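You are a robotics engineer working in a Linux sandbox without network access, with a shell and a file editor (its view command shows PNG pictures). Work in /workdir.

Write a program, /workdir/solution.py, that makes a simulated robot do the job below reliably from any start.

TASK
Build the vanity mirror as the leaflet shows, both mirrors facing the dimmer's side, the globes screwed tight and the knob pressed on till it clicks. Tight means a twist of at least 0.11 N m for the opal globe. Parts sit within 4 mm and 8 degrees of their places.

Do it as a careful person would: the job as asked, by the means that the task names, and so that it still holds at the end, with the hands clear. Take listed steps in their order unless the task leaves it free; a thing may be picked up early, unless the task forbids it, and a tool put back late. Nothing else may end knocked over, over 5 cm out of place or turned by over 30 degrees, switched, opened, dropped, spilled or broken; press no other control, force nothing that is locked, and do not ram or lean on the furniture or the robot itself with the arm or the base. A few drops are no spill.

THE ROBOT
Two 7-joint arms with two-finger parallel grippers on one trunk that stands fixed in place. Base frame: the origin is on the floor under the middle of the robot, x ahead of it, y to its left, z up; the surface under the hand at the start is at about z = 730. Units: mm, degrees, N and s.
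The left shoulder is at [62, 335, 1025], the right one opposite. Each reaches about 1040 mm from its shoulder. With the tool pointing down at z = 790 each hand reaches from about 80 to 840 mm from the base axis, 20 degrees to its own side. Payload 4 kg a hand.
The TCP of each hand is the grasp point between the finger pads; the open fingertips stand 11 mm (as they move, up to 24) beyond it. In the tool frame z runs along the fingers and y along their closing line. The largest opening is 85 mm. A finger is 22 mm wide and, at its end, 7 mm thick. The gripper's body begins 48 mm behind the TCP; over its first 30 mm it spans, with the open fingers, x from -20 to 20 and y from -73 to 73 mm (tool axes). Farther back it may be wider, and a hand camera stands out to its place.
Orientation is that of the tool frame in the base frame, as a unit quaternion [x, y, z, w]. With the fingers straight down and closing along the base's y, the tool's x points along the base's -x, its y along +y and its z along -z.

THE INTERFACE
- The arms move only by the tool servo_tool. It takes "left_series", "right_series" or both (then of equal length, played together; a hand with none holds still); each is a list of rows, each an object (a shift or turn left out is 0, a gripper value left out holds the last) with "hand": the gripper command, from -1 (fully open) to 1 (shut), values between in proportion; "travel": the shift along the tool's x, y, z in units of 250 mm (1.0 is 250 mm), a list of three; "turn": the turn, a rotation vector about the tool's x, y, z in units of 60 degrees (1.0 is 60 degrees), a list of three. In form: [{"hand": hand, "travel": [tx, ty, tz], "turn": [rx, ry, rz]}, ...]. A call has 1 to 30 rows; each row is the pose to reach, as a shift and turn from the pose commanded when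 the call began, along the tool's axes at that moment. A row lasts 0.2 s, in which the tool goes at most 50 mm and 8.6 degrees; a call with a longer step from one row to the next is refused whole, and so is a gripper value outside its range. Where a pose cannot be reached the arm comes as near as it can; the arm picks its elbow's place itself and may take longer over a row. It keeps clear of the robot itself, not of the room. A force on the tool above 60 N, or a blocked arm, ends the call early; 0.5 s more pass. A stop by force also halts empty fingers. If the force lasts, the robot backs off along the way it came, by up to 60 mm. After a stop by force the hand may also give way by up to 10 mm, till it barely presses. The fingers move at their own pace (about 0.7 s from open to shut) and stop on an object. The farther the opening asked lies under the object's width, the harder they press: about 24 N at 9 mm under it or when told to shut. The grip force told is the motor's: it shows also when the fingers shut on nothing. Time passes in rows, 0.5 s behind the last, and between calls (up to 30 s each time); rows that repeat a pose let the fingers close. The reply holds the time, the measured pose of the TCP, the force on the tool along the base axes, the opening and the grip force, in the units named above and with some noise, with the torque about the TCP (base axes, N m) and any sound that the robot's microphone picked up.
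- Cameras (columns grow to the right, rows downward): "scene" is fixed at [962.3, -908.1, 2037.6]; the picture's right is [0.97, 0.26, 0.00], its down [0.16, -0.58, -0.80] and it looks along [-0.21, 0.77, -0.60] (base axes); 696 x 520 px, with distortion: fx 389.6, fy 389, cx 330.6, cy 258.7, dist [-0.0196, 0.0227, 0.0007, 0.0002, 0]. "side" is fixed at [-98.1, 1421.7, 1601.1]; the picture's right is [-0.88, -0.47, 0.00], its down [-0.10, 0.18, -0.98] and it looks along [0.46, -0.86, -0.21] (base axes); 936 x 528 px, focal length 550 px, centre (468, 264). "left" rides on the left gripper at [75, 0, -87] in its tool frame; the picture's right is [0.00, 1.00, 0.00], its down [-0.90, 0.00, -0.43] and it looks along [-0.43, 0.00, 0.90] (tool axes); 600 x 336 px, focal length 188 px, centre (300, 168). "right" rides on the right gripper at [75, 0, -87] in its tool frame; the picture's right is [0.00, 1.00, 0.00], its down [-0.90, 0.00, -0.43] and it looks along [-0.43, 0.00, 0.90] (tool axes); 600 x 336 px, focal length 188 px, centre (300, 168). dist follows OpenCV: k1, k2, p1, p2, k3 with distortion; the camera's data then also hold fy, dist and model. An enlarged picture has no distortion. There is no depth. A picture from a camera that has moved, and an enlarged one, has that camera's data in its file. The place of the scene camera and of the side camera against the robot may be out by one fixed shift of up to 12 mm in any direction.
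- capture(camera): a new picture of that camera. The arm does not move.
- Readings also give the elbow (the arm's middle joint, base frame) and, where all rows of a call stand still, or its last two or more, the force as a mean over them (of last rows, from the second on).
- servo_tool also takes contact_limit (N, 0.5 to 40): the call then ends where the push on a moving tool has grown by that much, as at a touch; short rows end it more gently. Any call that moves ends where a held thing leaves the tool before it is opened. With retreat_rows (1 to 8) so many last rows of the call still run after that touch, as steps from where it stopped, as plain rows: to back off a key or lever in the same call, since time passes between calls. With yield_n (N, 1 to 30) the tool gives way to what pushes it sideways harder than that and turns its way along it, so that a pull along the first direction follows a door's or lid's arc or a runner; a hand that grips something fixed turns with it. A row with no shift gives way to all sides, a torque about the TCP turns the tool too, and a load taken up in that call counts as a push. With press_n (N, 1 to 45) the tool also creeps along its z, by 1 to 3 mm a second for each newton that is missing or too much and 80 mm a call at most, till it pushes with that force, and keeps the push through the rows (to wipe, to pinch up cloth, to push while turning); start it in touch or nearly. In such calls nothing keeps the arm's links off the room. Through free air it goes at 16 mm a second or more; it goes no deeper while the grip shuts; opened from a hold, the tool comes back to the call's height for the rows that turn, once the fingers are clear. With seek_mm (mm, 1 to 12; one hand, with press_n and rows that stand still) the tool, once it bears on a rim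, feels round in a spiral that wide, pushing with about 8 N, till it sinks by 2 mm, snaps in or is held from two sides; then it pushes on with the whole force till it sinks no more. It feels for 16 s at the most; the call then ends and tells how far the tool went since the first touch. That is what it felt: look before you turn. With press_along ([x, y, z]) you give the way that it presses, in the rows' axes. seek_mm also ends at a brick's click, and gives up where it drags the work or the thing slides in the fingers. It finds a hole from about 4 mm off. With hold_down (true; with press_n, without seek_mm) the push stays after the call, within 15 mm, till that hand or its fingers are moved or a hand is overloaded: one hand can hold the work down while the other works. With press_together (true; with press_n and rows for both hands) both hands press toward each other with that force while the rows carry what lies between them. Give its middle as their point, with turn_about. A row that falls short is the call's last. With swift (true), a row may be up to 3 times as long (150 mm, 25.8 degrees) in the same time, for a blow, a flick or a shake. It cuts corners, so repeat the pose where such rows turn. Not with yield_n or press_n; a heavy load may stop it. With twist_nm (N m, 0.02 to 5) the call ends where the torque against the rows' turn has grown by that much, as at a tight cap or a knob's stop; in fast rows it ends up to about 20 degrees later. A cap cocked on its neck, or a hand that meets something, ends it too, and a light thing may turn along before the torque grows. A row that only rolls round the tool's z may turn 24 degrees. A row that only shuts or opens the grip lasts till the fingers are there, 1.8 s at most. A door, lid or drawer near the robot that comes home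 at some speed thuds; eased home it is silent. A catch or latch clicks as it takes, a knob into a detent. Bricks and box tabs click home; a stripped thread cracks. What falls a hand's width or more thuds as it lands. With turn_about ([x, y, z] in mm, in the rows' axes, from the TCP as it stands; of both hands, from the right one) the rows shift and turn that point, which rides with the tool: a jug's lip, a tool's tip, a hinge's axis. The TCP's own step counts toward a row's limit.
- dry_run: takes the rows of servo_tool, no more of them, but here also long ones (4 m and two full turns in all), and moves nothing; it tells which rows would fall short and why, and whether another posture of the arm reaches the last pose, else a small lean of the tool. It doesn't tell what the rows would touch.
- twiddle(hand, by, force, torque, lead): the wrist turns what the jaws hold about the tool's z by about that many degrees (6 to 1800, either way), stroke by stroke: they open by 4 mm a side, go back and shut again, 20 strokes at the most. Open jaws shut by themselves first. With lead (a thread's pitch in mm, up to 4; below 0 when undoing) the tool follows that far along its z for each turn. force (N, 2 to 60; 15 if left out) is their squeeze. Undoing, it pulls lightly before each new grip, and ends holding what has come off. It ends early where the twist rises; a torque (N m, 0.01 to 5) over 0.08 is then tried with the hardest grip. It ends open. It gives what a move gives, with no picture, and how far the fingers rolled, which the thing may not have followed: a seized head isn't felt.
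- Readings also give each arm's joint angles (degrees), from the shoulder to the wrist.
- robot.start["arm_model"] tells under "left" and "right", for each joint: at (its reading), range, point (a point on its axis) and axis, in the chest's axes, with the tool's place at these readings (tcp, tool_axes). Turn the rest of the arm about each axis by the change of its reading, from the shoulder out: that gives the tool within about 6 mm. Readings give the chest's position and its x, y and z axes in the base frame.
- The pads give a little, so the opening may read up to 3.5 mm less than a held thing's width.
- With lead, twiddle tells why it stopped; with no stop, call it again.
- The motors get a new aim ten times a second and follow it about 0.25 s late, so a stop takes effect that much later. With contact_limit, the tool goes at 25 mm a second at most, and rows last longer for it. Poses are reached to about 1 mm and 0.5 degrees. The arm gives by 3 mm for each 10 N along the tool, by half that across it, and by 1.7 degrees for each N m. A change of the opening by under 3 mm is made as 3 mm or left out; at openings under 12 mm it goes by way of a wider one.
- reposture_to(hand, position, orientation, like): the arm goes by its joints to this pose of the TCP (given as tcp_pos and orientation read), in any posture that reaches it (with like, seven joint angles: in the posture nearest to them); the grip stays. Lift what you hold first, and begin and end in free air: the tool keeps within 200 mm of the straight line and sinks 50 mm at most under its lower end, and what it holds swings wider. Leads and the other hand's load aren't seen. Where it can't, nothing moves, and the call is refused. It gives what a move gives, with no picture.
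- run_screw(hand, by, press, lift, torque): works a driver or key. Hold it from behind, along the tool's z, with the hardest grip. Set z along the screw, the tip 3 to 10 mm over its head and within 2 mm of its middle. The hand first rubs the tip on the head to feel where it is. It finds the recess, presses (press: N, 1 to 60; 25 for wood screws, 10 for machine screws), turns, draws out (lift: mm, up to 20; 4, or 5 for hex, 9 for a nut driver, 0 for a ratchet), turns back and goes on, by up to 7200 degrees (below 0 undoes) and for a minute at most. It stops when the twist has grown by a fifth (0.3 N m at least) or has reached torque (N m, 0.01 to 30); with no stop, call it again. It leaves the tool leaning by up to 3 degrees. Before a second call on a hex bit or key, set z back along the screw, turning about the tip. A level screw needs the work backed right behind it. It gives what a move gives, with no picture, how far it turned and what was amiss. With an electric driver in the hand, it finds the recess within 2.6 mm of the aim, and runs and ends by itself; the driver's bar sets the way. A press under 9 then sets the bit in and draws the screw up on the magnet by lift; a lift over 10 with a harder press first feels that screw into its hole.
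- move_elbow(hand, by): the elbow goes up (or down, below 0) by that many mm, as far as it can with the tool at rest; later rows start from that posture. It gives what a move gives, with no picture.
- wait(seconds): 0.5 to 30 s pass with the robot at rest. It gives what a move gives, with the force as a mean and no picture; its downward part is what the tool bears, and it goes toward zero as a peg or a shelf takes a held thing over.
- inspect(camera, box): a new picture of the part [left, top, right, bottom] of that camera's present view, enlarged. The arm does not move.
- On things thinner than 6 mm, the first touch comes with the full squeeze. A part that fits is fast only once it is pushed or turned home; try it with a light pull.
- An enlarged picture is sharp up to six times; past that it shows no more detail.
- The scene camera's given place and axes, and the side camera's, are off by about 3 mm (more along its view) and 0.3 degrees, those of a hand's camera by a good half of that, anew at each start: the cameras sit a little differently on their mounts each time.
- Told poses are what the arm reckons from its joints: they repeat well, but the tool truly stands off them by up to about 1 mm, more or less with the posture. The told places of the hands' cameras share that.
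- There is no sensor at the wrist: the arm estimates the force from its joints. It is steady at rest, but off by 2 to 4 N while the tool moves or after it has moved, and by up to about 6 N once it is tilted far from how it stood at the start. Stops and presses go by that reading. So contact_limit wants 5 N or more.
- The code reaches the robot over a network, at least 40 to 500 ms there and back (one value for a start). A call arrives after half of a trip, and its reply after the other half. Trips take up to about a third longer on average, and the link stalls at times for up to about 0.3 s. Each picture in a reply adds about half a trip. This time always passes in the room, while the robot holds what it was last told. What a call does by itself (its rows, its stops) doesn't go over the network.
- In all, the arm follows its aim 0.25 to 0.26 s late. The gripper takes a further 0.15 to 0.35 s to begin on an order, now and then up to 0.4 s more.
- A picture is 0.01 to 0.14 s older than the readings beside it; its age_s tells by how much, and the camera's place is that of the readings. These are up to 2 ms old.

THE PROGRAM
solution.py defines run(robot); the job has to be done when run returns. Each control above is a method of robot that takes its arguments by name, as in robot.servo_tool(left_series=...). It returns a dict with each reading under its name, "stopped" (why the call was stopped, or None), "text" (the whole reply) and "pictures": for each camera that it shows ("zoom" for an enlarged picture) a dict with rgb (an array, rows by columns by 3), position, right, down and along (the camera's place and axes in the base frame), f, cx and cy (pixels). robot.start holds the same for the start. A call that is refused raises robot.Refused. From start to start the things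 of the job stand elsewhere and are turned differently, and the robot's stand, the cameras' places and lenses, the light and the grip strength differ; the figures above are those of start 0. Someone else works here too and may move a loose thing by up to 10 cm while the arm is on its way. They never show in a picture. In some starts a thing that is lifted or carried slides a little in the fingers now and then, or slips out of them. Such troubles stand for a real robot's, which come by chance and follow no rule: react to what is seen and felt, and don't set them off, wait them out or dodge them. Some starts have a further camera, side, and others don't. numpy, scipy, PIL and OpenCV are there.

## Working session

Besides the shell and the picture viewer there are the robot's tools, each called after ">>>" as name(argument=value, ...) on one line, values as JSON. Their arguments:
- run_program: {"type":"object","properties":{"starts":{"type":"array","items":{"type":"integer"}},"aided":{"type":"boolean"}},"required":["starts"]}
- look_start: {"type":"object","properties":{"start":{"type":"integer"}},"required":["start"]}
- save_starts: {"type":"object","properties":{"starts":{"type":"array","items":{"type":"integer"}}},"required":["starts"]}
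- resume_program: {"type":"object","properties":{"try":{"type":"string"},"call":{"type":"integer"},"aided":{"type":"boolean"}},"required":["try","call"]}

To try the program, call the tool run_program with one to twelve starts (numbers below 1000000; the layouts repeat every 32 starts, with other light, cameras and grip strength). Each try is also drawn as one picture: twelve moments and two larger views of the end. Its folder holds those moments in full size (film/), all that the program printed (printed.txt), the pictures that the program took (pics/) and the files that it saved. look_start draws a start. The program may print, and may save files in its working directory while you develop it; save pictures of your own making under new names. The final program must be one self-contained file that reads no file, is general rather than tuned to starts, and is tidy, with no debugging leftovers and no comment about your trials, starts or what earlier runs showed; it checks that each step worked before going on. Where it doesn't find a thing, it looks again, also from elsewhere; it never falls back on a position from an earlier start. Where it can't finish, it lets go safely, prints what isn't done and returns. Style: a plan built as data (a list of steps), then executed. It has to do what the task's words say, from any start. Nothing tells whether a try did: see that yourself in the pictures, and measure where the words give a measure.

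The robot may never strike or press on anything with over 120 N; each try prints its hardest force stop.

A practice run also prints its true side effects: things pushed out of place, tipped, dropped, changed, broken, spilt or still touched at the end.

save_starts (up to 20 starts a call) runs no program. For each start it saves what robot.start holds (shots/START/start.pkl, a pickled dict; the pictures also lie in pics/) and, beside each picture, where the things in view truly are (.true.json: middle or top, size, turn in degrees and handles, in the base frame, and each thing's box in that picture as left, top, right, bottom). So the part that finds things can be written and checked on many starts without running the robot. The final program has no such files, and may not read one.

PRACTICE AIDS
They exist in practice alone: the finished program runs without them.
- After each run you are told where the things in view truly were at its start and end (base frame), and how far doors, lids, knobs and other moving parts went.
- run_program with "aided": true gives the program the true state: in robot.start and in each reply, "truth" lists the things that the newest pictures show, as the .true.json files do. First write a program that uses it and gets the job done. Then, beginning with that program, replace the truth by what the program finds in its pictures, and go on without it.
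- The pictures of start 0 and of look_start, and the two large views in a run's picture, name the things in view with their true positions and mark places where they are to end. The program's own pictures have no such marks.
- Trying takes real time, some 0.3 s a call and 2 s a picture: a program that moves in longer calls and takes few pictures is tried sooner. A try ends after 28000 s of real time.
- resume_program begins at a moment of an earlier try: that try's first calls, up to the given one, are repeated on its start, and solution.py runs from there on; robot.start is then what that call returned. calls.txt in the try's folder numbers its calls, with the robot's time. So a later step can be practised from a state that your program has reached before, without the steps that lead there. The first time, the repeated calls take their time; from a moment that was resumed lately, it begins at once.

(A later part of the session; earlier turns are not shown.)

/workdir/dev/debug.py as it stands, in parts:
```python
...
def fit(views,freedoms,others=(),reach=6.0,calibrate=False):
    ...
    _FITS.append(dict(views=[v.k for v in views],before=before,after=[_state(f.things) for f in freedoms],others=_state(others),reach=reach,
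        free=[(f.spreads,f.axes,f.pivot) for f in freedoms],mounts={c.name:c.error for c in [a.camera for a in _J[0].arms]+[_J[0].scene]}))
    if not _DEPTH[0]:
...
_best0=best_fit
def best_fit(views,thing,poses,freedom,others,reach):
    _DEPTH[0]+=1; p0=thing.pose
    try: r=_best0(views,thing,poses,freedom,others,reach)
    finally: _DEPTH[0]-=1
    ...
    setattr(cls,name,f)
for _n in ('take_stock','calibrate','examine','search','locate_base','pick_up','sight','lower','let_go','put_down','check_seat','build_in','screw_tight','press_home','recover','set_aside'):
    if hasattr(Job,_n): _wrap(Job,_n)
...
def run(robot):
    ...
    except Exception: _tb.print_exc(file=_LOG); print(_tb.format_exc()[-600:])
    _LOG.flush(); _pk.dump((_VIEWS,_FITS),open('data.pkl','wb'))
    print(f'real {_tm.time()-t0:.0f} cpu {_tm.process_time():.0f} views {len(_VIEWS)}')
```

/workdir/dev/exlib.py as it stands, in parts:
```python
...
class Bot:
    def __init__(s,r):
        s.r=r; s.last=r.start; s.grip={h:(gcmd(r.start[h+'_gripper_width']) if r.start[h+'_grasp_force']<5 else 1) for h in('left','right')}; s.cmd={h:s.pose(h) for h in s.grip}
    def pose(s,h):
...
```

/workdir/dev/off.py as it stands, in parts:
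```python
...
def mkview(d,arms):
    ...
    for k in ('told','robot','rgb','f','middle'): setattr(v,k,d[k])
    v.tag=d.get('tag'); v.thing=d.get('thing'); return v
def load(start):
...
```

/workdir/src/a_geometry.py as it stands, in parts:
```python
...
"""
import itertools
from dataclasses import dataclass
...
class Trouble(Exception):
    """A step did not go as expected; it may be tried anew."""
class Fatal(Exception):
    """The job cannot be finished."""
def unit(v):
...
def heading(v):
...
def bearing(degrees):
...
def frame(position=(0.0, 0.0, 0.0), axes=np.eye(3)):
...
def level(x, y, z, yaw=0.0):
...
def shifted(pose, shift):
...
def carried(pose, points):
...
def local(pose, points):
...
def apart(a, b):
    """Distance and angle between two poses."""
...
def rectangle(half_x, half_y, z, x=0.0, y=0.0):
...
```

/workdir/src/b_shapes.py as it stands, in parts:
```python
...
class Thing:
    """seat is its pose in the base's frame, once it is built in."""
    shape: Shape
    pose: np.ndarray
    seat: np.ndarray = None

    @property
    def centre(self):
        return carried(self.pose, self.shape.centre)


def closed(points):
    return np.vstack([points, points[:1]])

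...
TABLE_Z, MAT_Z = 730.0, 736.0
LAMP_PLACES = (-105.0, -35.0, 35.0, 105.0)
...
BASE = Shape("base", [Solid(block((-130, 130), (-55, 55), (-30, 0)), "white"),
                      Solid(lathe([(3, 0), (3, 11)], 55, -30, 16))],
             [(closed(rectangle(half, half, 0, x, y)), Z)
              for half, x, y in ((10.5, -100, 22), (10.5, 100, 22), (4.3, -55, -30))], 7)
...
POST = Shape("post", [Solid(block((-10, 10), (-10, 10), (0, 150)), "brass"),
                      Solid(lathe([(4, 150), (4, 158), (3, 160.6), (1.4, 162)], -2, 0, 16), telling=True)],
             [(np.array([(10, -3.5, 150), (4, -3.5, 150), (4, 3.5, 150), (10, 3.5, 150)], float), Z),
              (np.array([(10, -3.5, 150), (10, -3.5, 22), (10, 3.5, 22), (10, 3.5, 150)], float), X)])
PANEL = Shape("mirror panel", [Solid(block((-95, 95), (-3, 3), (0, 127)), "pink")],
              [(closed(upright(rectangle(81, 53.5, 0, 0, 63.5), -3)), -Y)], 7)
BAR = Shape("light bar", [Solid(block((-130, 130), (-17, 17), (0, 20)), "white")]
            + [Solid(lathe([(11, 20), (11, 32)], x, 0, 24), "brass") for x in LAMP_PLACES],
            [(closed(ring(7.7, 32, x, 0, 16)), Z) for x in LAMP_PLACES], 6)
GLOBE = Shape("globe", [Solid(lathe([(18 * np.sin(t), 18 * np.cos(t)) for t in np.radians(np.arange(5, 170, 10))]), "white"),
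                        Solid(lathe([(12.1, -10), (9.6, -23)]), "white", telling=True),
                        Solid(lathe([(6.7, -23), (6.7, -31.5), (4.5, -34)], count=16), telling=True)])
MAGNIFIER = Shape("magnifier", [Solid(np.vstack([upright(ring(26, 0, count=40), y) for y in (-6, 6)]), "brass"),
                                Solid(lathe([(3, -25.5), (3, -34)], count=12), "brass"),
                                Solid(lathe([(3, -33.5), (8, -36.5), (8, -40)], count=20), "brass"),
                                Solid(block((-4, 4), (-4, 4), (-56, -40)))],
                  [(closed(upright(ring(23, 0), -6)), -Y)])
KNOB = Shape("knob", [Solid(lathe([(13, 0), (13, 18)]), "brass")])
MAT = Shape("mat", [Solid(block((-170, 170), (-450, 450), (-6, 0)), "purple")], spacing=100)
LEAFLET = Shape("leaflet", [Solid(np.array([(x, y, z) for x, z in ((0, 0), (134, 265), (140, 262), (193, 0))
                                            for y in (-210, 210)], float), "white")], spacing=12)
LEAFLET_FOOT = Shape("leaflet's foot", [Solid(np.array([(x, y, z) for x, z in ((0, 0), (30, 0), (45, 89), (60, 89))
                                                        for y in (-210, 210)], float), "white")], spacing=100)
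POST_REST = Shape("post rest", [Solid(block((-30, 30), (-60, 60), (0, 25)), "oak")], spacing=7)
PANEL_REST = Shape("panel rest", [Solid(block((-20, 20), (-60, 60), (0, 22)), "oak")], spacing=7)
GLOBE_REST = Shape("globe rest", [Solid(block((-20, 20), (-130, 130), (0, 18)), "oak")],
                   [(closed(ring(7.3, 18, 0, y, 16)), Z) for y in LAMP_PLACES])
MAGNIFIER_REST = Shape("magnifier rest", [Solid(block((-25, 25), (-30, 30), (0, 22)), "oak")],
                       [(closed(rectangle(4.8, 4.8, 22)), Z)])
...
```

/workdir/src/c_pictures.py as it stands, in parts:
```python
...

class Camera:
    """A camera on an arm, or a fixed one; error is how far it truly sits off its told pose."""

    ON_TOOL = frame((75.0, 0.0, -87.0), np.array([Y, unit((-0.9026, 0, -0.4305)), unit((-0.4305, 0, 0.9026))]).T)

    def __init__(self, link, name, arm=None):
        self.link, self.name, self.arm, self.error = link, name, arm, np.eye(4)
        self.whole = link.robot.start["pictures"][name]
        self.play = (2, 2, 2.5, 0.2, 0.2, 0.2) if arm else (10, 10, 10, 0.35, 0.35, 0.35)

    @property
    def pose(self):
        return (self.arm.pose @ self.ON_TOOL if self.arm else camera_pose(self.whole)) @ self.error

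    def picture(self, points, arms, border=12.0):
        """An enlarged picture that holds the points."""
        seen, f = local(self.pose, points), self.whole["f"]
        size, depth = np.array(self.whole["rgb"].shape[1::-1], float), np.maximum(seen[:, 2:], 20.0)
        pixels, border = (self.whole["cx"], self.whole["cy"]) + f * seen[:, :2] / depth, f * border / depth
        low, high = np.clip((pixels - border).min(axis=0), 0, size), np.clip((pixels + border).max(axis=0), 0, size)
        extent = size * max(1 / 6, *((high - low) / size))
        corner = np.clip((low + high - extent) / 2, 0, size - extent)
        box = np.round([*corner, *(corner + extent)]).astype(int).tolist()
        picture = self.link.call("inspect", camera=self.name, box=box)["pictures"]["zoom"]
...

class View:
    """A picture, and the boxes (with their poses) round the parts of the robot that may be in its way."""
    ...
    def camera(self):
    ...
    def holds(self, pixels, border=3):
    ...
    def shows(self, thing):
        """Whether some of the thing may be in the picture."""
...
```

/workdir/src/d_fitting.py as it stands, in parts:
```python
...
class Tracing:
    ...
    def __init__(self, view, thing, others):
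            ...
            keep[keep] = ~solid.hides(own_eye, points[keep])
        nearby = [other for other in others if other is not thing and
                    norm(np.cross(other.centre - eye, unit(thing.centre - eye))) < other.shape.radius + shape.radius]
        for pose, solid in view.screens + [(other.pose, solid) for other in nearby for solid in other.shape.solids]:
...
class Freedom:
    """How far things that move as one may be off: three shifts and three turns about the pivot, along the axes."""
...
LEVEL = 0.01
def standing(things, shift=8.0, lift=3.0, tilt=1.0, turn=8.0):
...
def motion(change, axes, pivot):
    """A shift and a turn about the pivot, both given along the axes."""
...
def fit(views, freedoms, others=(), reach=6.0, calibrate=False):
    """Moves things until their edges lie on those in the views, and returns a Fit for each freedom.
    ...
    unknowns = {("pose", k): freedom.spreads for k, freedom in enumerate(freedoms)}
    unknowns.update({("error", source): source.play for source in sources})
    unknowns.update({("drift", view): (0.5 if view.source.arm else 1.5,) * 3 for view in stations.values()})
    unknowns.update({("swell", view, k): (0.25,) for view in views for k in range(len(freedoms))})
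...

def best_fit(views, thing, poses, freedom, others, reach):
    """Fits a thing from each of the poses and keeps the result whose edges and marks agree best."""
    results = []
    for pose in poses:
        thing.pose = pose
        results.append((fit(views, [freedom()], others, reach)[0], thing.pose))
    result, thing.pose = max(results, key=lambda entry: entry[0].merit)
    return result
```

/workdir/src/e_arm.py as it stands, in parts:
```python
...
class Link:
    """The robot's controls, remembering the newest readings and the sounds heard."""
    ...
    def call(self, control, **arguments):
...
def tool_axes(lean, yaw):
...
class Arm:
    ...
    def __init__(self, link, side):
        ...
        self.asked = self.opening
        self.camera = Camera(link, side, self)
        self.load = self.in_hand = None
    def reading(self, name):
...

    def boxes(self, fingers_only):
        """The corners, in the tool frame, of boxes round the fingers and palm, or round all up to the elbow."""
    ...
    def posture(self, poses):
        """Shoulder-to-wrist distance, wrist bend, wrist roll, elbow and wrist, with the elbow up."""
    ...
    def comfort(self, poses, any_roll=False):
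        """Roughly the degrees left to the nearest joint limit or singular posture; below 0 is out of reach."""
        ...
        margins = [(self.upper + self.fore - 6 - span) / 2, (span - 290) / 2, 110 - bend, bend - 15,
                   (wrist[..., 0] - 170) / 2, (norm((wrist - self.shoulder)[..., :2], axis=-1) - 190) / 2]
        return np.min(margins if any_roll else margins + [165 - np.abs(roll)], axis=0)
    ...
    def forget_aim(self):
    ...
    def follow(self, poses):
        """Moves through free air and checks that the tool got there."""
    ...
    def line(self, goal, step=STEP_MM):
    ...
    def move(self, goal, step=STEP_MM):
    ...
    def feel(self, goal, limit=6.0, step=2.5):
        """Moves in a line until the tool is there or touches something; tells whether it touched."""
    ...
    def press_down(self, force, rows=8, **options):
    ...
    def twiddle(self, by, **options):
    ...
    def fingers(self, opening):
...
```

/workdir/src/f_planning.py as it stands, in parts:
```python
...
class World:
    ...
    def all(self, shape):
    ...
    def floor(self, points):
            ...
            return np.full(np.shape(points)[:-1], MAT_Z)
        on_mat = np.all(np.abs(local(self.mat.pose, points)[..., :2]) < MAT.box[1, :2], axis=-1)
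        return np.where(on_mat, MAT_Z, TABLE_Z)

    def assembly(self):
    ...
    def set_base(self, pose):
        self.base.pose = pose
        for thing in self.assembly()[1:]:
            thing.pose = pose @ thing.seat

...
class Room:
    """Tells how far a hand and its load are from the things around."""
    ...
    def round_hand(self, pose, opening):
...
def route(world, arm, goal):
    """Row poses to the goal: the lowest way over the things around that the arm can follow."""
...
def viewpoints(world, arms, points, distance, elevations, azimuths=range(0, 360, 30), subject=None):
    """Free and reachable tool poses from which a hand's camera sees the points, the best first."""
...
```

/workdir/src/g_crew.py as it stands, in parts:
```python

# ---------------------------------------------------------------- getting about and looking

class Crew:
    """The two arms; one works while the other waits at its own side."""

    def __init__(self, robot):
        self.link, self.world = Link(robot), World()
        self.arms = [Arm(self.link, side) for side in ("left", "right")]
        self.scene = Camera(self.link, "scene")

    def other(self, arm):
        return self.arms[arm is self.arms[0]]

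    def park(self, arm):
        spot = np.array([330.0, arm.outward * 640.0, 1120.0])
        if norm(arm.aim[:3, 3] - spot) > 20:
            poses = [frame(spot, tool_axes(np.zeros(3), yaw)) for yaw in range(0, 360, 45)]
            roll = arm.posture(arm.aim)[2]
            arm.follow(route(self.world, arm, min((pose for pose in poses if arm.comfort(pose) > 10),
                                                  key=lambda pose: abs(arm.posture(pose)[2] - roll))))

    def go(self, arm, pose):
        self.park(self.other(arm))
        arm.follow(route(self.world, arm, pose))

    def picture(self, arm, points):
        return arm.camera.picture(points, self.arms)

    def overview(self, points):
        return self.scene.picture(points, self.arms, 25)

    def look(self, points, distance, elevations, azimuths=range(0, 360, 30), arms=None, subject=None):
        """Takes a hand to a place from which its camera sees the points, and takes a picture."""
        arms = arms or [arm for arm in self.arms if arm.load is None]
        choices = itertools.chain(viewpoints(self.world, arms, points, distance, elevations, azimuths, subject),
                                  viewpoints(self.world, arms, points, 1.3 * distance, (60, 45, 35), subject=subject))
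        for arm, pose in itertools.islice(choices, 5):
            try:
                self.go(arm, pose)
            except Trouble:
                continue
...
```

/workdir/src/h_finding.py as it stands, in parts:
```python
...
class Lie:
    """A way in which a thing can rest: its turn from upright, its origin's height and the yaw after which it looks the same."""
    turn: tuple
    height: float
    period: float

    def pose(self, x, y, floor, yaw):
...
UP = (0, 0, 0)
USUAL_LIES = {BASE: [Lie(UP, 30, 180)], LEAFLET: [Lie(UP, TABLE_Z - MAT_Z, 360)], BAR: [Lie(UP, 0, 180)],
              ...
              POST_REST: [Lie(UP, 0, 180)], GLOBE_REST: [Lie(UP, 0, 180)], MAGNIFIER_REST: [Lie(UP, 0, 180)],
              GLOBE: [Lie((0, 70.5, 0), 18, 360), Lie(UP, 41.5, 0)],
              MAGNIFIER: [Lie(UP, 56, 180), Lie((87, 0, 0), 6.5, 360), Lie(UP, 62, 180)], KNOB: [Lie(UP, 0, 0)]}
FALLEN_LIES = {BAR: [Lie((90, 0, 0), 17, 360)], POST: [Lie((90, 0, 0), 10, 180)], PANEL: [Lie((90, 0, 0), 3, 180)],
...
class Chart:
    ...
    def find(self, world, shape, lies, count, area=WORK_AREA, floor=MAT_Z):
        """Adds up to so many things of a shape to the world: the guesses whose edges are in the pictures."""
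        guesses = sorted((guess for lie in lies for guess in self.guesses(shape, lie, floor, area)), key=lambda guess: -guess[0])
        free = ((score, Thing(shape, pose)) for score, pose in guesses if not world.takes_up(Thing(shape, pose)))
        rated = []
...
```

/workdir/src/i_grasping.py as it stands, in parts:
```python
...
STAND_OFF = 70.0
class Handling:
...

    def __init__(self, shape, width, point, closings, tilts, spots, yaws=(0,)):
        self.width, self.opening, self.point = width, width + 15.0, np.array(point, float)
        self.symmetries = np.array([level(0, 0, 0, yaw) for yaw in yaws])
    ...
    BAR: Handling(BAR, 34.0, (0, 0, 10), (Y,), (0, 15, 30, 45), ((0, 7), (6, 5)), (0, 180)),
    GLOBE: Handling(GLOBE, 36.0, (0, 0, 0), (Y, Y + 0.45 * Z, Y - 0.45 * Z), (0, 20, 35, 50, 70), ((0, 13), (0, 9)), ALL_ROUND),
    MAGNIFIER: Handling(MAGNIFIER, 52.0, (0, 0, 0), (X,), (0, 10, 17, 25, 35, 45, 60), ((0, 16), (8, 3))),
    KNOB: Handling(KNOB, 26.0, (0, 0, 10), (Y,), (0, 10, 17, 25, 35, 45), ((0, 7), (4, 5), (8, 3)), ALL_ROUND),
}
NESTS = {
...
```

```bash
cd /workdir && python - <<'EOF'
import re
def sub(f,a,b,n=1):
    s=open(f).read(); assert a in s,(f,a); open(f,'w').write(s.replace(a,b,n))
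sub('src/b_shapes.py','((0, 0), (134, 265), (140, 262), (193, 0))','((0, 0), (151, 265), (155, 262), (193, 0))')
sub('src/b_shapes.py','((0, 0), (30, 0), (45, 89), (60, 89))','((0, 0), (30, 0), (51, 89), (66, 89))')
sub('src/b_shapes.py','''    """seat is its pose in the base's frame, once it is built in."""
    shape: Shape
    pose: np.ndarray
    seat: np.ndarray = None
''','''    """seat is its pose in the base's frame once it is built in; fast tells that it is screwed or pressed home."""
    shape: Shape
    pose: np.ndarray
    seat: np.ndarray = None
    fast: bool = False
''')
# camera
s=open('src/c_pictures.py').read()
a=s.index('class Camera:'); b=s.index('class View:')
s=s[:a]+'''class Camera:
    """A hand's camera; error is how far it truly sits off its told pose."""

    ON_TOOL = frame((75.0, 0.0, -87.0), np.array([Y, unit((-0.9026, 0, -0.4305)), unit((-0.4305, 0, 0.9026))]).T)
    PLAY = (2, 2, 3.5, 0.2, 0.2, 0.2)

    def __init__(self, link, name):
        self.link, self.name, self.error = link, name, np.eye(4)
        self.whole = link.robot.start["pictures"][name]

    def enlarged(self, tool, points, border=12.0):
        """An enlarged picture that holds the points, with the tool at that pose."""
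        seen, f = local(tool @ self.ON_TOOL @ self.error, points), self.whole["f"]
        size, depth = np.array(self.whole["rgb"].shape[1::-1], float), np.maximum(seen[:, 2:], 20.0)
        pixels, border = (self.whole["cx"], self.whole["cy"]) + f * seen[:, :2] / depth, f * border / depth
        low, high = np.clip((pixels - border).min(axis=0), 0, size), np.clip((pixels + border).max(axis=0), 0, size)
        extent = size * max(1 / 6, *((high - low) / size))
        corner = np.clip((low + high - extent) / 2, 0, size - extent)
        box = np.round([*corner, *(corner + extent)]).astype(int).tolist()
        return self.link.call("inspect", camera=self.name, box=box)["pictures"]["zoom"]


'''+s[b:]
open('src/c_pictures.py','w').write(s)
sub('src/d_fitting.py','source.play for source','Camera.PLAY for source')
sub('src/d_fitting.py','''(0.5 if view.source.arm else 1.5,) * 3 for view in stations.values()})''','''(np.hypot(0.35, 0.002 * norm(view.told[:3, 3] - freedoms[0].pivot)),) * 3
                     for view in stations.values()})''')
sub('src/d_fitting.py','''def best_fit(views, thing, poses, freedom, others, reach):
    """Fits a thing from each of the poses and keeps the result whose edges and marks agree best."""
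    results = []
    for pose in poses:
        thing.pose = pose
        results.append((fit(views, [freedom()], others, reach)[0], thing.pose))
    result, thing.pose = max(results, key=lambda entry: entry[0].merit)
    return result''','''def best_fit(views, thing, poses, freedom, others, reach, doubt=0.0):
    """Fits a thing from each of the poses and keeps the best result; it has to beat the first by the doubt."""
    results = []
    for pose in poses:
        thing.pose = pose
        result = fit(views, [freedom()], others, reach)[0]
        results.append((result.merit - doubt * bool(results), result, thing.pose))
    _, result, thing.pose = max(results, key=lambda entry: entry[0])
    return result''')
sub('src/d_fitting.py','        nearby = [other for other in others if other is not thing and\n                    norm','        nearby = [other for other in others if other is not thing and\n                  norm')
sub('src/e_arm.py','Camera(link, side, self)','Camera(link, side)')
sub('src/e_arm.py','''(wrist[..., 0] - 170) / 2, (norm((wrist - self.shoulder)[..., :2], axis=-1) - 190) / 2]''','''(wrist[..., 0] - 170) / 2, (norm((wrist - self.shoulder)[..., :2], axis=-1) - 190) / 2,
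                   (self.outward * wrist[..., 1] + 380) / 8, (self.outward * poses[..., 1, 3] + 360) / 8]''')
sub('src/e_arm.py','''    def boxes(self, fingers_only):''','''    def holds(self):
        return self.opening > HANDLING[self.load.shape].width - 4.5

    def boxes(self, fingers_only):''')
open('src/g_crew.py','w').write('''

# ---------------------------------------------------------------- getting about and looking

class Crew:
    """The two arms; one works while the other waits at its own side and watches."""

    def __init__(self, robot):
        self.link, self.world = Link(robot), World()
        self.arms = [Arm(self.link, side) for side in ("left", "right")]

    def other(self, arm):
        return self.arms[arm is self.arms[0]]

    def park(self, arm):
        spot = np.array([330.0, arm.outward * 600.0, 1100.0])
        azimuth = heading((self.world.base.centre if self.world.base else WORK_AREA.mean(axis=0))[:2] - spot[:2])
        poses = [frame(spot, tool_axes(np.cross(bearing(azimuth), Z) * 20, azimuth + turn)) for turn in (80, -80)]
        if all(np.any(np.array(apart(arm.aim, pose)) > (20, 8)) for pose in poses):
            roll = arm.posture(arm.aim)[2]
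            pose = min(poses, key=lambda pose: abs(arm.posture(pose)[2] - roll) + 1000 * (arm.comfort(pose) < 2))
            arm.follow(route(self.world, arm, pose))

    def go(self, arm, pose):
        self.park(self.other(arm))
        arm.follow(route(self.world, arm, pose))

    def picture(self, arm, points):
        return View(arm.camera.enlarged(arm.pose, points), arm.camera,
                    [(each.pose, each.boxes(each is arm)) for each in self.arms])

    def both_pictures(self, points):
        return [self.picture(arm, points) for arm in self.arms]

    def look(self, points, distance, elevations, azimuths=range(0, 360, 30), subject=None):
        """Takes a free hand to a place from which its camera sees the points, and takes a picture."""
        arms = [arm for arm in self.arms if arm.load is None]
        choices = itertools.chain(viewpoints(self.world, arms, points, distance, elevations, azimuths, subject),
                                  viewpoints(self.world, arms, points, 1.3 * distance, (60, 45, 35), subject=subject))
        for arm, pose in itertools.islice(choices, 5):
            try:
                self.go(arm, pose)
            except Trouble:
                continue
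            arm.fingers(Arm.FULL_OPENING)
            return self.picture(arm, points)
        raise Trouble("no camera could be brought to the spot")
''')
# finding: lies that need a rest
sub('src/h_finding.py','''    """A way in which a thing can rest: its turn from upright, its origin's height and the yaw after which it looks the same."""
    turn: tuple
    height: float
    period: float
''','''    """A way in which a thing can stand or lie.

    It has a turn from upright, a height of its origin, a yaw after which it looks the same, and maybe a rest that holds it.
    """
    turn: tuple
    height: float
    period: float
    rest: Shape = None
''')
sub('src/h_finding.py','Lie(UP, 41.5, 0)]','Lie(UP, 41.5, 0, GLOBE_REST)]')
sub('src/h_finding.py','Lie(UP, 62, 180)], KNOB','Lie(UP, 62, 180, MAGNIFIER_REST)],\n              KNOB')
sub('src/h_finding.py','''        guesses = sorted((guess for lie in lies for guess in self.guesses(shape, lie, floor, area)), key=lambda guess: -guess[0])
''','''        guesses = [(score, pose) for lie in lies for score, pose in self.guesses(shape, lie, floor, area)
                   if lie.rest is None or any(rest.is_under(pose[:3, 3]) for rest in world.all(lie.rest))]
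        guesses.sort(key=lambda guess: -guess[0])
''')
sub('src/b_shapes.py','''        return carried(self.pose, self.shape.centre)
''','''        return carried(self.pose, self.shape.centre)

    def is_under(self, points):
        return np.all(np.abs(local(self.pose, points) - self.shape.centre)[..., :2] < np.ptp(self.shape.box, axis=0)[:2] / 2, axis=-1)
''')
sub('src/f_planning.py','''        on_mat = np.all(np.abs(local(self.mat.pose, points)[..., :2]) < MAT.box[1, :2], axis=-1)
        return np.where(on_mat, MAT_Z, TABLE_Z)''','''        return np.where(self.mat.is_under(points), MAT_Z, TABLE_Z)''')
sub('src/f_planning.py','''        self.base.pose = pose
        for thing in self.assembly()[1:]:
            thing.pose = pose @ thing.seat''','''        """Stands the base level on the mat at this pose, with all that is built in."""
        self.base.pose = level(*pose[:2, 3], MAT_Z - BASE.box[0, 2], heading(pose[:3, 0]))
        for thing in self.assembly()[1:]:
            thing.pose = self.base.pose @ thing.seat''')
sub('src/i_grasping.py','''    def __init__(self, shape, width, point, closings, tilts, spots, yaws=(0,)):
        self.width, self.opening, self.point = width, width + 15.0, np.array(point, float)''','''    def __init__(self, shape, width, point, closings, tilts, spots, yaws=(0,), wobble=0.7):
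        self.width, self.opening, self.point = width, width + 15.0, np.array(point, float)
        self.play = (2.0, 0.7, 2.0, wobble, 3.0, wobble)''')
sub('src/i_grasping.py','((0, 13), (0, 9)), ALL_ROUND)','((0, 13), (0, 9)), ALL_ROUND, 4)')
sub('src/i_grasping.py','((0, 16), (8, 3))),','((0, 16), (8, 3)), wobble=2),')
sub('src/i_grasping.py','(8, 3)), ALL_ROUND),\n}','(8, 3)), ALL_ROUND, 2),\n}')
EOF
cat > src/j_watch.py <<'EOF'


# ---------------------------------------------------------------- keeping track of the things

STOCK = {BASE: 1, LEAFLET: 1, BAR: 1, POST: 2, PANEL: 1, POST_REST: 1, GLOBE_REST: 1, MAGNIFIER_REST: 1,
         GLOBE: 4, MAGNIFIER: 1, KNOB: 1}
GOOD_FIT, FAIR_FIT = 0.55, 0.4


def outline(*things):
    return np.vstack([carried(thing.pose, thing.shape.corners) for thing in things])


def turned(thing, turns):
    """The thing's pose turned about the middle of its main piece by each of the rotation vectors."""
    pivot = carried(thing.pose, thing.shape.solids[0].centre)
    return [motion(np.array([0, 0, 0, *turn]), np.eye(3), pivot) @ thing.pose for turn in turns]


class Watch(Crew):
    """Finds the things, and finds them again when they are no longer where they were."""

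    def __init__(self, robot):
        super().__init__(robot)
        self.surveys, self.survey_views = 0, []

    def survey(self):
        """Pictures of the whole work area; each survey takes them from other places than the last."""
        elevations = ((83, 70, 60), (65, 75, 55))[self.surveys % 2]
        azimuths = ((0, 180), (30, 330, 150, 210), (60, 300, 120, 240))[self.surveys % 3]
        self.surveys += 1
        self.survey_views = [self.look(rectangle(140, 250, MAT_Z + 15, x, y), 430, elevations, azimuths)
                             for y in (-300, 30, 360) for x in (330, 490, 650)]
        return Chart(self.survey_views)

    def missing(self, shape):
        return STOCK[shape] - len(self.world.all(shape))

    def take_stock(self):
        world, chart = self.world, self.survey()
        world.mat = world.mat or chart.mat()
        if world.mat is None:
            raise Trouble("the mat was not found")
        on_mat = carried(world.mat.pose, rectangle(140, 420, 0))[:, :2]
        for shape in STOCK:
            if self.missing(shape):
                area = (on_mat.min(axis=0), on_mat.max(axis=0)) if shape.solids[0].tone == "oak" else WORK_AREA
                chart.find(world, shape, USUAL_LIES[shape], self.missing(shape), area)
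        absent = [shape.name for shape in (BASE, LEAFLET, *HANDLING) if self.missing(shape)]
        if absent and (self.surveys < 3 or self.missing(BASE)):
            raise Trouble("not found: " + ", ".join(absent))
        world.base = world.all(BASE)[0]
        for panel in world.all(PANEL):
            world.things.append(Thing(PANEL_REST, level(*panel.pose[:2, 3], MAT_Z, heading(panel.pose[:3, 1]))))

    def calibrate(self):
        """Finds how the cameras sit on the hands, from views of the base from all sides."""
        world, base, views = self.world, self.world.base, []
        for arm, (azimuth, elevation) in itertools.product(self.arms, ((0, 80), (90, 55), (180, 80), (270, 55))):
            for _, pose in itertools.islice(viewpoints(world, [arm], outline(base), 280, (elevation, 68, 45),
                                                       (azimuth, azimuth - 30, azimuth + 30), base), 1):
                self.go(arm, pose)
                views.append(self.picture(arm, outline(base)))
        world.set_base(base.pose)
        if best_fit(views, base, lookalikes(base), lambda: standing([base], 8, 2, LEVEL), world.things, 7).quality < FAIR_FIT:
            self.search(base)
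            raise Trouble("the base was not where it had been")
        world.set_base(base.pose)
        rests = world.all(GLOBE_REST) + world.all(MAGNIFIER_REST) + world.all(POST_REST)
        fit(views + self.survey_views, [standing([base], 8, 0.5, LEVEL)] + [standing([rest], 8, 4, LEVEL) for rest in rests],
            world.things, 5, calibrate=True)
        for thing in [world.mat] + [thing for thing in world.things if thing not in (base, *rests)]:
            fit(self.survey_views, [standing([thing], 4, 3, 3 if thing.shape in HANDLING else LEVEL, 5)], world.things, 4)

    def examine(self, thing):
        """Measures a thing from above and from its broad side; tells whether it is there."""
        points, distance, others = outline(thing), 170 + 0.7 * thing.shape.radius, self.world.things
        tilt = 6 if thing.shape in HANDLING else LEVEL
        views = [self.look(points, distance, (80, 65, 55), subject=thing)]
        turns = [Z * turn for turn in (range(0, 360, 30) if thing.shape is GLOBE else (0, -20, 20))]
        best_fit(views, thing, turned(thing, turns), lambda: standing([thing], 8, 1, tilt / 3, 12), others, 8)
        broadside = heading((levelled(thing) if thing.shape in HANDLING else thing.pose)[:3, 1])
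        azimuths = [broadside + turn for turn in (0, 30, 150, 180, 210, 330)]
        views.append(self.look(outline(thing), distance, (50, 60, 40), azimuths, subject=thing))
        turns = [sign * axis for axis in (15 * Z, 15 * bearing(broadside)) for sign in (1, -1)]
        best_fit(views, thing, [thing.pose, *turned(thing, turns)], lambda: standing([thing], 8, 5, tilt, 12), others, 8)
        return best_fit(views, thing, lookalikes(thing), lambda: standing([thing], 2, 2, tilt / 2, 3), others, 2).quality > GOOD_FIT

    def search(self, thing):
        """Looks for a thing that has left its place: close by from two sides, then all over the table."""
        world, shape, spot = self.world, thing.shape, thing.centre
        members = world.assembly() if thing is world.base else [thing]
        world.things = [other for other in world.things if other not in members]
        lies = USUAL_LIES[shape] + FALLEN_LIES.get(shape, [])
        try:
            for attempt in range(4):
                if attempt < 2:
                    near = rectangle(150, 150, MAT_Z + 15, *spot[:2])
                    chart = Chart([self.look(near, 430, (83, 70, 60), range(azimuth, azimuth + 360, 180))
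                                   for azimuth in (45 * attempt, 45 * attempt + 90)])
                else:
                    chart = self.survey()
                for floor in (MAT_Z, world.base.pose[2, 3]):
                    for found in chart.find(world, shape, lies, 1, floor=floor):
                        there = self.examine(found)
                        world.things.remove(found)
                        if there:
                            thing.pose = found.pose
                            return
        finally:
            world.things += members
            world.set_base(world.base.pose)
        raise Fatal(f"the {shape.name} was not found")

    def locate(self, thing):
        before = thing.pose
        if not self.examine(thing):
            thing.pose = before
            self.search(thing)

    def sees_base(self, views):
        """Measures the base with all that is built in; tells whether it is about where it was."""
        world = self.world
        world.set_base(world.base.pose)
        before = world.base.pose
        if fit(views, [standing(world.assembly(), 3, 0.5, 0.1, 2)], world.things, 5)[0].quality > GOOD_FIT:
            return True
        world.set_base(before)
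        return False

    def locate_base(self):
        view = self.look(outline(*self.world.assembly()), 330, (65, 55, 75), subject=self.world.base)
        if not self.sees_base([view]):
            self.search(self.world.base)
EOF
cat > src/k_job.py <<'EOF'


# ---------------------------------------------------------------- the work

THREAD_PITCH, TIGHTENING_NM = 2.0, 0.18
TWISTING = Handling(GLOBE, 36.0, (0, 0, 0), (Y,), (0,), ((0, 14),), ALL_ROUND)
PRESSING = Handling(KNOB, 0.0, (0, 0, 18), (Y,), (10, 17, 25, 35), ((9, 0),), ALL_ROUND)
NUDGES = [0 * X] * 2 + [0.8 * bearing(turn) for turn in (90, 270, 0, 180)] + [1.5 * bearing(turn) for turn in range(30, 390, 60)]


def offset_from(part, pose):
    """How far the farthest corner of the part is from where it would be at the pose."""
    return norm(outline(part) - carried(pose, part.shape.corners), axis=1).max()


class Job(Watch):

    def hosts(self, place):
        return self.world.assembly() if place.host is self.world.base else [place.host] if place.host else []

    def confirm(self, arm, part):
        """Measures the part that the hand is about to take; returns the small motion that this shows."""
        before = part.pose
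        result = fit([self.picture(arm, outline(part))], [standing([part], 1.5, 0.3, 0.5, 2)], self.world.things, 3)[0]
        if result.quality < FAIR_FIT or offset_from(part, before) > 6:
            part.pose = before
            raise Trouble(f"the {part.shape.name} is no longer where it was")
        return part.pose @ inv(before)

    def pick_up(self, part, transfer):
        arm, handling = transfer.arm, HANDLING[part.shape]
        self.go(arm, backed(transfer.tool, STAND_OFF))
        arm.fingers(handling.opening)
        tool = self.confirm(arm, part) @ transfer.tool
        arm.move(backed(tool, STAND_OFF - 10))
        if arm.feel(tool, 8, 5) and apart(arm.pose, tool)[0] > 2:
            raise Trouble(f"the hand met something on its way to the {part.shape.name}")
        self.confirm(arm, part)
        arm.fingers(max(handling.width - 12, 0))
        if abs(arm.opening - handling.width + 1) > 3.5:
            raise Trouble(f"the fingers did not close on the {part.shape.name}")
        arm.load, arm.in_hand, part.seat = part, inv(transfer.grasp), None
        arm.move(shifted(arm.aim, Z * 32), 6)

    def sight(self, arm, place):
        """Measures the part in the fingers and what it goes into, in the same pictures."""
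        world, part, hosts = self.world, arm.load, self.hosts(place)
        handling = HANDLING[part.shape]
        if not arm.holds():
            raise Trouble(f"the {part.shape.name} has slipped from the fingers")
        part.pose = held = arm.pose @ arm.in_hand
        views = self.both_pictures(np.vstack([outline(part), carried(place.pose, part.shape.corners)]))
        views += [self.picture(arm, outline(*hosts))] if hosts else []
        axes, pivot = arm.pose[:3, :3], carried(held, handling.point)

        def gripped():
            return Freedom([part], handling.play, axes, pivot)

        def slid(slides, turns):
            return [shifted(motion(np.array([0, 0, 0, 0, turn, 0]), axes, pivot) @ held, -Z * slide)
                    for slide in slides for turn in turns]

        result = best_fit(views, part, slid((0, 6, -6), (0,)) + slid((0,), (6, -6)), gripped, world.things, 4, 0.03)
        if result.quality < GOOD_FIT or offset_from(part, held) > 5:
            starts = [part.pose] + slid((-8, 0, 8, 16), (0, 9, -9, 20, -20, 35, -35))
            result = best_fit(views, part, starts, gripped, world.things, 5, 0.03)
        if result.quality < FAIR_FIT:
            raise Trouble(f"the {part.shape.name} is not seen well in the fingers")
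        world.set_base(world.base.pose)
        if hosts and fit(views, [gripped(), standing(hosts, 3, 0.7, 0.1, 1.5)], world.things, 4)[1].quality < FAIR_FIT:
            raise Trouble(f"the {hosts[0].shape.name} is no longer where it was")
        arm.in_hand = inv(arm.pose) @ part.pose

    def as_held(self, arm, place):
        """The cost of putting the held part at the place, and the place as the part will be turned in it."""
        access = Access(Room(self.world, [arm.load]), arm, HANDLING[arm.load.shape], place, inv(arm.in_hand)[None])
        cost, tool = access.best(0)
        return cost, None if tool is None else Place(place.host, place.offset @ inv(place.pose) @ tool @ arm.in_hand, place.depth)

    def lower(self, arm, place, nudge):
        """Lowers the held part just into its place and then all the way; tells whether it got there."""
        part = arm.load
        arm.move(shifted(place.pose @ inv(arm.in_hand), nudge + Z * (place.depth + 4)), 4)
        for height in [place.depth - 4] * (place.depth > 14) + [-1 if place.depth else -3]:
            touched = arm.feel(shifted(arm.aim, Z * (place.pose[2, 3] + height - (arm.aim @ arm.in_hand)[2, 3])))
            if touched and height > 0:
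                return False
            self.sight(arm, place)
            if offset_from(part, shifted(place.pose, Z * max(height, 0))) > (3.2 if place.depth else 8):
                return False
        return True

    def raise_to(self, arm, place, height):
        arm.move(shifted(arm.aim, Z * max(place.pose[2, 3] + height - (arm.aim @ arm.in_hand)[2, 3], 0)), 6)

    def let_go(self, arm):
        part = arm.load
        part.pose = arm.pose @ arm.in_hand
        arm.load = None
        arm.fingers(HANDLING[part.shape].opening)
        arm.move(backed(arm.aim, STAND_OFF), 10)

    def put_down(self, arm, place):
        """Carries the held part to a place and sets it in; where it meets a rim it is lifted and aimed anew."""
        name, place = arm.load.shape.name, self.as_held(arm, place)[1]
        if place is None:
            raise Trouble(f"the {name} cannot be put there as it sits in the fingers")
        self.go(arm, shifted(place.pose @ inv(arm.in_hand), Z * (place.depth + 35)))
        self.sight(arm, place)
        height = place.depth + 35
        for nudge in NUDGES:
            if self.as_held(arm, place)[1] is None:
                raise Trouble(f"the {name} has slid too far in the fingers")
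            arm.follow(arm.line(shifted(place.pose @ inv(arm.in_hand), Z * height), 8))
            height = place.depth + 8
            arm.move(shifted(place.pose @ inv(arm.in_hand), Z * height), 8)
            self.sight(arm, place)
            if self.lower(arm, place, place.pose[:3, :3] @ nudge):
                return self.let_go(arm)
            self.raise_to(arm, place, height + 4)
            self.sight(arm, place)
        raise Trouble(f"the {name} did not go in")

    def set_aside(self, arm):
        """Puts the held part down in its rest or on a free spot of the mat."""
        stops = [(penalty + self.as_held(arm, stop)[0], stop) for penalty, stop in Planner(self.world, [arm], arm.load).stops()]
        if not stops:
            raise Trouble(f"there is no place to put the {arm.load.shape.name} down")
        self.put_down(arm, min(stops, key=lambda entry: entry[0])[1])

    def check_seat(self, part, seat, views):
        """Measures a part against the base, and takes it as built in if it is at its seat, the right way round."""
        world = self.world
        seat = min(seat @ HANDLING[part.shape].symmetries, key=lambda pose: apart(world.base.pose @ pose, part.pose)[1])
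        world.set_base(world.base.pose)
        part.seat, part.pose = None, world.base.pose @ seat

        def resting():
            return Freedom([part], (2, 2, 2, 1, 1, 3), np.eye(3), part.pose[:3, 3])

        best_fit(views, part, lookalikes(part), resting, world.things, 4, 0.15)
        result = fit(views, [resting(), standing(world.assembly(), 1, 0.5, 0.1, 0.5)], world.things, 3)[0]
        distance, turn = apart(part.pose, world.base.pose @ seat)
        if result.quality < FAIR_FIT or distance > 3.5 or turn > 7:
            raise Trouble(f"the {part.shape.name} is not seen at its place")
        part.seat = seat

    def seated(self, seat):
        """The part that is built in at or just over a seat, if any."""
        return next((thing for thing in self.world.assembly()[1:] if apart(thing.seat, seat)[0] < 8), None)

    def build_in(self, shape, seat, depth):
        """Takes a loose part of the shape to its seat on the base."""
        world = self.world
        if self.seated(seat):
            return
        place = Place(world.base, seat, depth)
        self.locate_base()
        loose = [thing for thing in world.all(shape) if thing.seat is None]
        if not loose:
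            raise Fatal(f"no {shape.name} was found")
        part = min(loose, key=lambda thing: norm(thing.pose[:3, 3] - place.pose[:3, 3]))
        if len(loose) > 1 and norm(part.pose[:3, 3] - place.pose[:3, 3]) > 30:
            part = min(loose, key=lambda thing: Planner(world, self.arms, thing).plan(place).cost)
        for _ in range(4):
            self.locate(part)
            if norm(part.centre - carried(place.pose, shape.centre)) < 3.5:
                with suppress(Trouble):
                    return self.check_seat(part, seat, self.both_pictures(outline(part, world.base)))
            transfer = Planner(world, self.arms, part).plan(place)
            if transfer.arm is None:
                raise Trouble(f"no grasp takes the {shape.name} to its place")
            self.pick_up(part, transfer)
            self.put_down(transfer.arm, transfer.place)
            if transfer.place is place:
                return self.check_seat(part, seat, self.both_pictures(outline(part, world.base)))
        raise Trouble(f"the {shape.name} got no nearer to its place")

    def reach_for(self, part, handling):
        """Brings a hand to stand off from a built-in part; returns the arm and the tool's pose at the part."""
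        place = Place(None, part.pose)
        room = Room(self.world, [part])
        choices = [(access.best(index)[0] + penalty, arm, access.best(index)[1]) for arm in self.arms
                   for access in [Access(room, arm, handling, place, handling.grasps)]
                   for index, penalty in enumerate(handling.penalties)]
        _, arm, tool = min(choices, key=lambda choice: choice[0])
        if tool is None:
            raise Trouble(f"no hand gets at the {part.shape.name}")
        grasp = inv(part.pose) @ tool
        self.go(arm, backed(tool, STAND_OFF))
        arm.fingers(handling.opening)
        if not self.sees_base(self.both_pictures(outline(*self.world.assembly()))):
            self.locate_base()
            raise Trouble("the base was not where it had been")
        return arm, part.pose @ grasp

    def screw_tight(self, seat):
        globe = self.seated(seat)
        if globe.fast:
            return
        arm, tool = self.reach_for(globe, TWISTING)
        arm.move(backed(tool, 35), 12)
        if arm.feel(tool, 8, 5) and apart(arm.pose, tool)[0] > 2:
            raise Trouble("the hand met something on its way to the globe")
        for _ in range(4):
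            reply = arm.twiddle(720, lead=THREAD_PITCH, torque=TIGHTENING_NM, force=15)
            tight = "torque asked for" in str(reply["stopped"]) + reply["text"]
            if tight:
                break
        arm.fingers(TWISTING.opening + 6)
        arm.move(backed(arm.aim, STAND_OFF), 10)
        self.check_seat(globe, seat, self.both_pictures(outline(globe, *self.world.all(BAR))))
        if not tight:
            raise Trouble("the globe did not get tight")
        globe.fast = True

    def press_home(self, seat):
        knob = self.seated(seat)
        if knob.fast:
            return
        arm, tool = self.reach_for(knob, PRESSING)
        arm.fingers(0.0)
        heard = len(self.link.sounds)
        arm.move(shifted(tool, Z * 12), 10)
        arm.feel(shifted(tool, -Z * 4))
        arm.press_down(25)
        arm.move(shifted(arm.aim, Z * 20), 10)
        arm.move(backed(arm.aim, STAND_OFF), 15)
        arm.fingers(Arm.FULL_OPENING)
        if not self.link.sounds[heard:]:
            raise Trouble("the knob did not click")
        self.check_seat(knob, seat, self.both_pictures(outline(knob, self.world.base)))
        knob.fast = True

    def look_over(self):
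        """Checks the finished work from the dimmer's side."""
        world = self.world
        front = heading(world.base.pose[:3, 1])
        views = [self.look(outline(*world.assembly()), 360, (45, 55, 65), azimuths, subject=world.base)
                 for azimuths in ((front - 20, front - 40, front - 60), (front + 20, front + 40, front + 60))]
        if not self.sees_base(views):
            raise Trouble("the base is no longer where it was")
        for part in world.assembly()[1:]:
            self.check_seat(part, part.seat, views)

    def clear_hands(self):
        for arm in self.arms:
            self.park(arm)

    def recover(self):
        """Leaves both hands empty and clear of the work."""
        for arm in self.arms:
            arm.forget_aim()
            if arm.load and arm.holds():
                self.set_aside(arm)
            elif arm.load:
                part, arm.load = arm.load, None
                part.pose = arm.pose @ arm.in_hand
                self.back_off(arm)
                self.search(part)
            else:
                self.back_off(arm)

    def back_off(self, arm):
        if Room(self.world).round_hand(arm.pose, arm.opening) < 15:
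            arm.fingers(min(arm.opening + 15, Arm.FULL_OPENING) if arm.reading("grasp_force") > 3 else arm.asked)
            arm.feel(backed(arm.aim, STAND_OFF), 12, 5)


# ---------------------------------------------------------------- the plan

@dataclass
class Step:
    title: str
    action: object
    arguments: tuple = ()


def make_plan():
    """The leaflet's steps; seats are poses in the base's frame, each with the depth that the part goes in."""
    knob = level(55, -30, 0)
    plan = [Step("find the parts", Job.take_stock),
            Step("measure the base", Job.calibrate),
            Step("stand the first post in the base", Job.build_in, (POST, level(-100, 22, -22, 0), 22)),
            Step("stand the second post in the base", Job.build_in, (POST, level(100, 22, -22, 180), 22)),
            Step("slide the mirror panel between the posts", Job.build_in, (PANEL, level(0, 22, 0), 128)),
            Step("lay the light bar on the posts", Job.build_in, (BAR, level(0, 22, 128), 12))]
    for number, x in enumerate(LAMP_PLACES, 1):
        plan += [Step(f"set globe {number} in its socket", Job.build_in, (GLOBE, level(x, 22, 189), 6)),
                 Step(f"screw globe {number} tight", Job.screw_tight, (level(x, 22, 183),))]
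    return plan + [Step("stand the magnifier in the base", Job.build_in, (MAGNIFIER, level(-55, -30, 40), 16)),
                   Step("set the knob on its shaft", Job.build_in, (KNOB, shifted(knob, 2 * Z), 9)),
                   Step("press the knob on till it clicks", Job.press_home, (knob,)),
                   Step("look the work over", Job.look_over),
                   Step("take the hands away", Job.clear_hands)]


def run(robot):
    job, plan = Job(robot), make_plan()
    for number, step in enumerate(plan):
        for _ in range(3):
            try:
                step.action(job, *step.arguments)
                break
            except Trouble as trouble:
                print(f"{step.title}: {trouble}")
                job.recover()
        else:
            return
    print("all done")
EOF
sed -i 's/^import itertools$/import itertools\nfrom contextlib import suppress/' src/a_geometry.py
python - <<'EOF'
def sub(f,a,b,n=1):
    s=open(f).read(); assert a in s,(f,a); open(f,'w').write(s.replace(a,b,n))
sub('/workdir/dev/debug.py','[a.camera for a in _J[0].arms]+[_J[0].scene]','[a.camera for a in _J[0].arms]')
sub('/workdir/dev/debug.py','def best_fit(views,thing,poses,freedom,others,reach):','def best_fit(views,thing,poses,freedom,others,reach,doubt=0.0):')
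sub('/workdir/dev/debug.py','r=_best0(views,thing,poses,freedom,others,reach)','r=_best0(views,thing,poses,freedom,others,reach,doubt)')
sub('/workdir/dev/debug.py','_DEPTH[0]+=1; p0=thing.pose','_DEPTH[0]+=1; p0=poses[0]')
sub('/workdir/dev/debug.py',"'recover','set_aside')","'recover','set_aside','look_over')")
sub('/workdir/dev/debug.py',"_pk.dump((_VIEWS,_FITS),open('data.pkl','wb'))","""
    for v in _VIEWS: v['rgb']=cv2.imencode('.png',v['rgb'])[1]
    _pk.dump((_VIEWS,_FITS),open('data.pkl','wb'))""")
sub('/workdir/dev/debug.py',"_LOG.flush(); \n","_LOG.flush()\n")
sub('/workdir/dev/off.py',"    v.tag=d.get('tag')","    if v.rgb.ndim<3: v.rgb=cv2.imdecode(v.rgb,1)\n    v.tag=d.get('tag')")
EOF
dev/build.sh; df -h /workdir | tail -1; du -sh runs/011_start0
```

```text
1836 solution.py
/dev/vda        252G  2.0G   80G   3% /
73M	runs/011_start0
```

>>> run_program(starts=[0,2], aided=true)

```text
start 0: the program ran to its end; ended at 1343 s after 633 calls; force stops 0; side effects: none; picture: runs/013_start0/film.png
truly, at the start (base frame, mm): vanity mirror base middle [510.0, 30.0, 756.0], turned 5.0 degrees; grooved post middle [411.0, 336.0, 822.0], turned -91.0 degrees; grooved post middle [410.0, 266.0, 822.0], turned 179.0 degrees; mirror panel middle [566.0, 349.0, 804.0], turned -91.0 degrees; light bar middle [684.0, -278.0, 751.0], turned 54.0 degrees; round magnifier middle [338.0, -305.0, 777.0], turned 100.0 degrees; opal globe middle [444.0, -284.0, 750.0], turned -165.0 degrees; opal globe middle [346.0, -89.0, 750.0], turned -143.0 degrees; opal globe middle [332.0, -172.0, 750.0], turned 169.0 degrees; opal globe middle [412.0, -360.0, 750.0], turned -67.0 degrees; dimmer knob middle [441.0, -105.0, 745.0], turned 76.0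 degrees; oak magnifier rest middle [403.0, -248.0, 747.0], turned -91.0 degrees; purple work mat middle [492.0, 70.0, 733.0], turned -91.0 degrees; oak globe rest middle [513.0, -220.0, 745.0], turned -91.0 degrees; oak post rest middle [410.0, 301.0, 748.0], turned -91.0 degrees; vanity mirror leaflet middle [790.0, 69.0, 863.0], turned -89.0 degrees
truly, at the end (base frame, mm): vanity mirror base middle [511.0, 30.0, 756.0], turned 5.0 degrees; grooved post middle [609.0, 61.0, 825.0], turned -175.0 degrees; grooved post middle [409.0, 43.0, 825.0], turned 5.0 degrees; mirror panel middle [509.0, 52.0, 829.0], turned 5.0 degrees; light bar middle [509.0, 52.0, 910.0], turned 5.0 degrees; round magnifier middle [459.0, -4.0, 791.0], turned 5.0 degrees; opal globe middle [614.0, 62.0, 941.0], turned -84.0 degrees; opal globe middle [404.0, 43.0, 941.0], turned -111.0 degrees; opal globe middle [474.0, 49.0, 941.0], turned 174.0 degrees; opal globe middle [544.0, 55.0, 941.0], turned -77.0 degrees; dimmer knob middle [441.0, -105.0, 745.0], turned 76.0 degrees; oak globe rest middle [513.0, -220.0, 745.0], turned -91.0 degrees; oak magnifier rest middle [403.0, -248.0, 747.0], turned -91.0 degrees; purple work mat middle [492.0, 70.0, 733.0], turned -91.0 degrees; vanity mirror leaflet middle [790.0, 69.0, 863.0], turned -89.0 degrees; oak post rest middle [410.0, 296.0, 748.0], turned -90.0 degrees
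slide the mirror panel between the posts: the mirror panel is not seen well in the fingers
set the knob on its shaft: no grasp takes the knob to its place
set the knob on its shaft: no grasp takes the knob to its place
set the knob on its shaft: no grasp takes the knob to its place
real 648 cpu 112 views 302

start 2: the program ran to its end; ended at 907 s after 664 calls; force stops 0; side effects: none; picture: runs/013_start2/film.png
truly, at the start (base frame, mm): vanity mirror base middle [442.0, 85.0, 756.0], turned -14.0 degrees; grooved post middle [342.0, 344.0, 822.0], turned -89.0 degrees; grooved post middle [342.0, 274.0, 822.0], turned -179.0 degrees; mirror panel middle [497.0, 361.0, 804.0], turned -89.0 degrees; light bar middle [438.0, -385.0, 750.0], turned 6.0 degrees; round magnifier middle [395.0, -211.0, 777.0], turned -55.0 degrees; opal globe middle [367.0, -48.0, 750.0], turned -60.0 degrees; opal globe middle [486.0, -56.0, 750.0], turned -140.0 degrees; opal globe middle [526.0, -167.0, 750.0], turned 34.0 degrees; opal globe middle [627.0, -301.0, 744.0], turned 43.0 degrees; dimmer knob middle [589.0, -215.0, 745.0], turned -33.0 degrees; oak globe rest middle [458.0, -209.0, 745.0], turned -89.0 degrees; purple work mat middle [430.0, 80.0, 733.0], turned -89.0 degrees; vanity mirror leaflet middle [743.0, 70.0, 863.0], turned -90.0 degrees; oak mirror rest middle [497.0, 361.0, 747.0], turned -89.0 degrees; oak magnifier rest middle [348.0, -240.0, 747.0], turned -89.0 degrees
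truly, at the end (base frame, mm): vanity mirror base middle [442.0, 84.0, 756.0], turned -14.0 degrees; grooved post middle [342.0, 345.0, 822.0], turned -90.0 degrees; grooved post middle [342.0, 275.0, 822.0], turned 180.0 degrees; mirror panel middle [497.0, 361.0, 804.0], turned -89.0 degrees; light bar middle [438.0, -385.0, 750.0], turned 6.0 degrees; round magnifier middle [395.0, -211.0, 777.0], turned -55.0 degrees; opal globe middle [367.0, -48.0, 750.0], turned -60.0 degrees; opal globe middle [486.0, -56.0, 750.0], turned -140.0 degrees; opal globe middle [526.0, -167.0, 750.0], turned 34.0 degrees; opal globe middle [627.0, -301.0, 744.0], turned 43.0 degrees; dimmer knob middle [589.0, -215.0, 745.0], turned -33.0 degrees; oak post rest middle [342.0, 310.0, 748.0], turned -90.0 degrees; oak mirror rest middle [497.0, 361.0, 747.0], turned -89.0 degrees; purple work mat middle [430.0, 80.0, 733.0], turned -89.0 degrees
stand the first post in the base: the post did not go in
stand the first post in the base: the post did not go in
stand the first post in the base: the post did not go in
real 575 cpu 154 views 377
```

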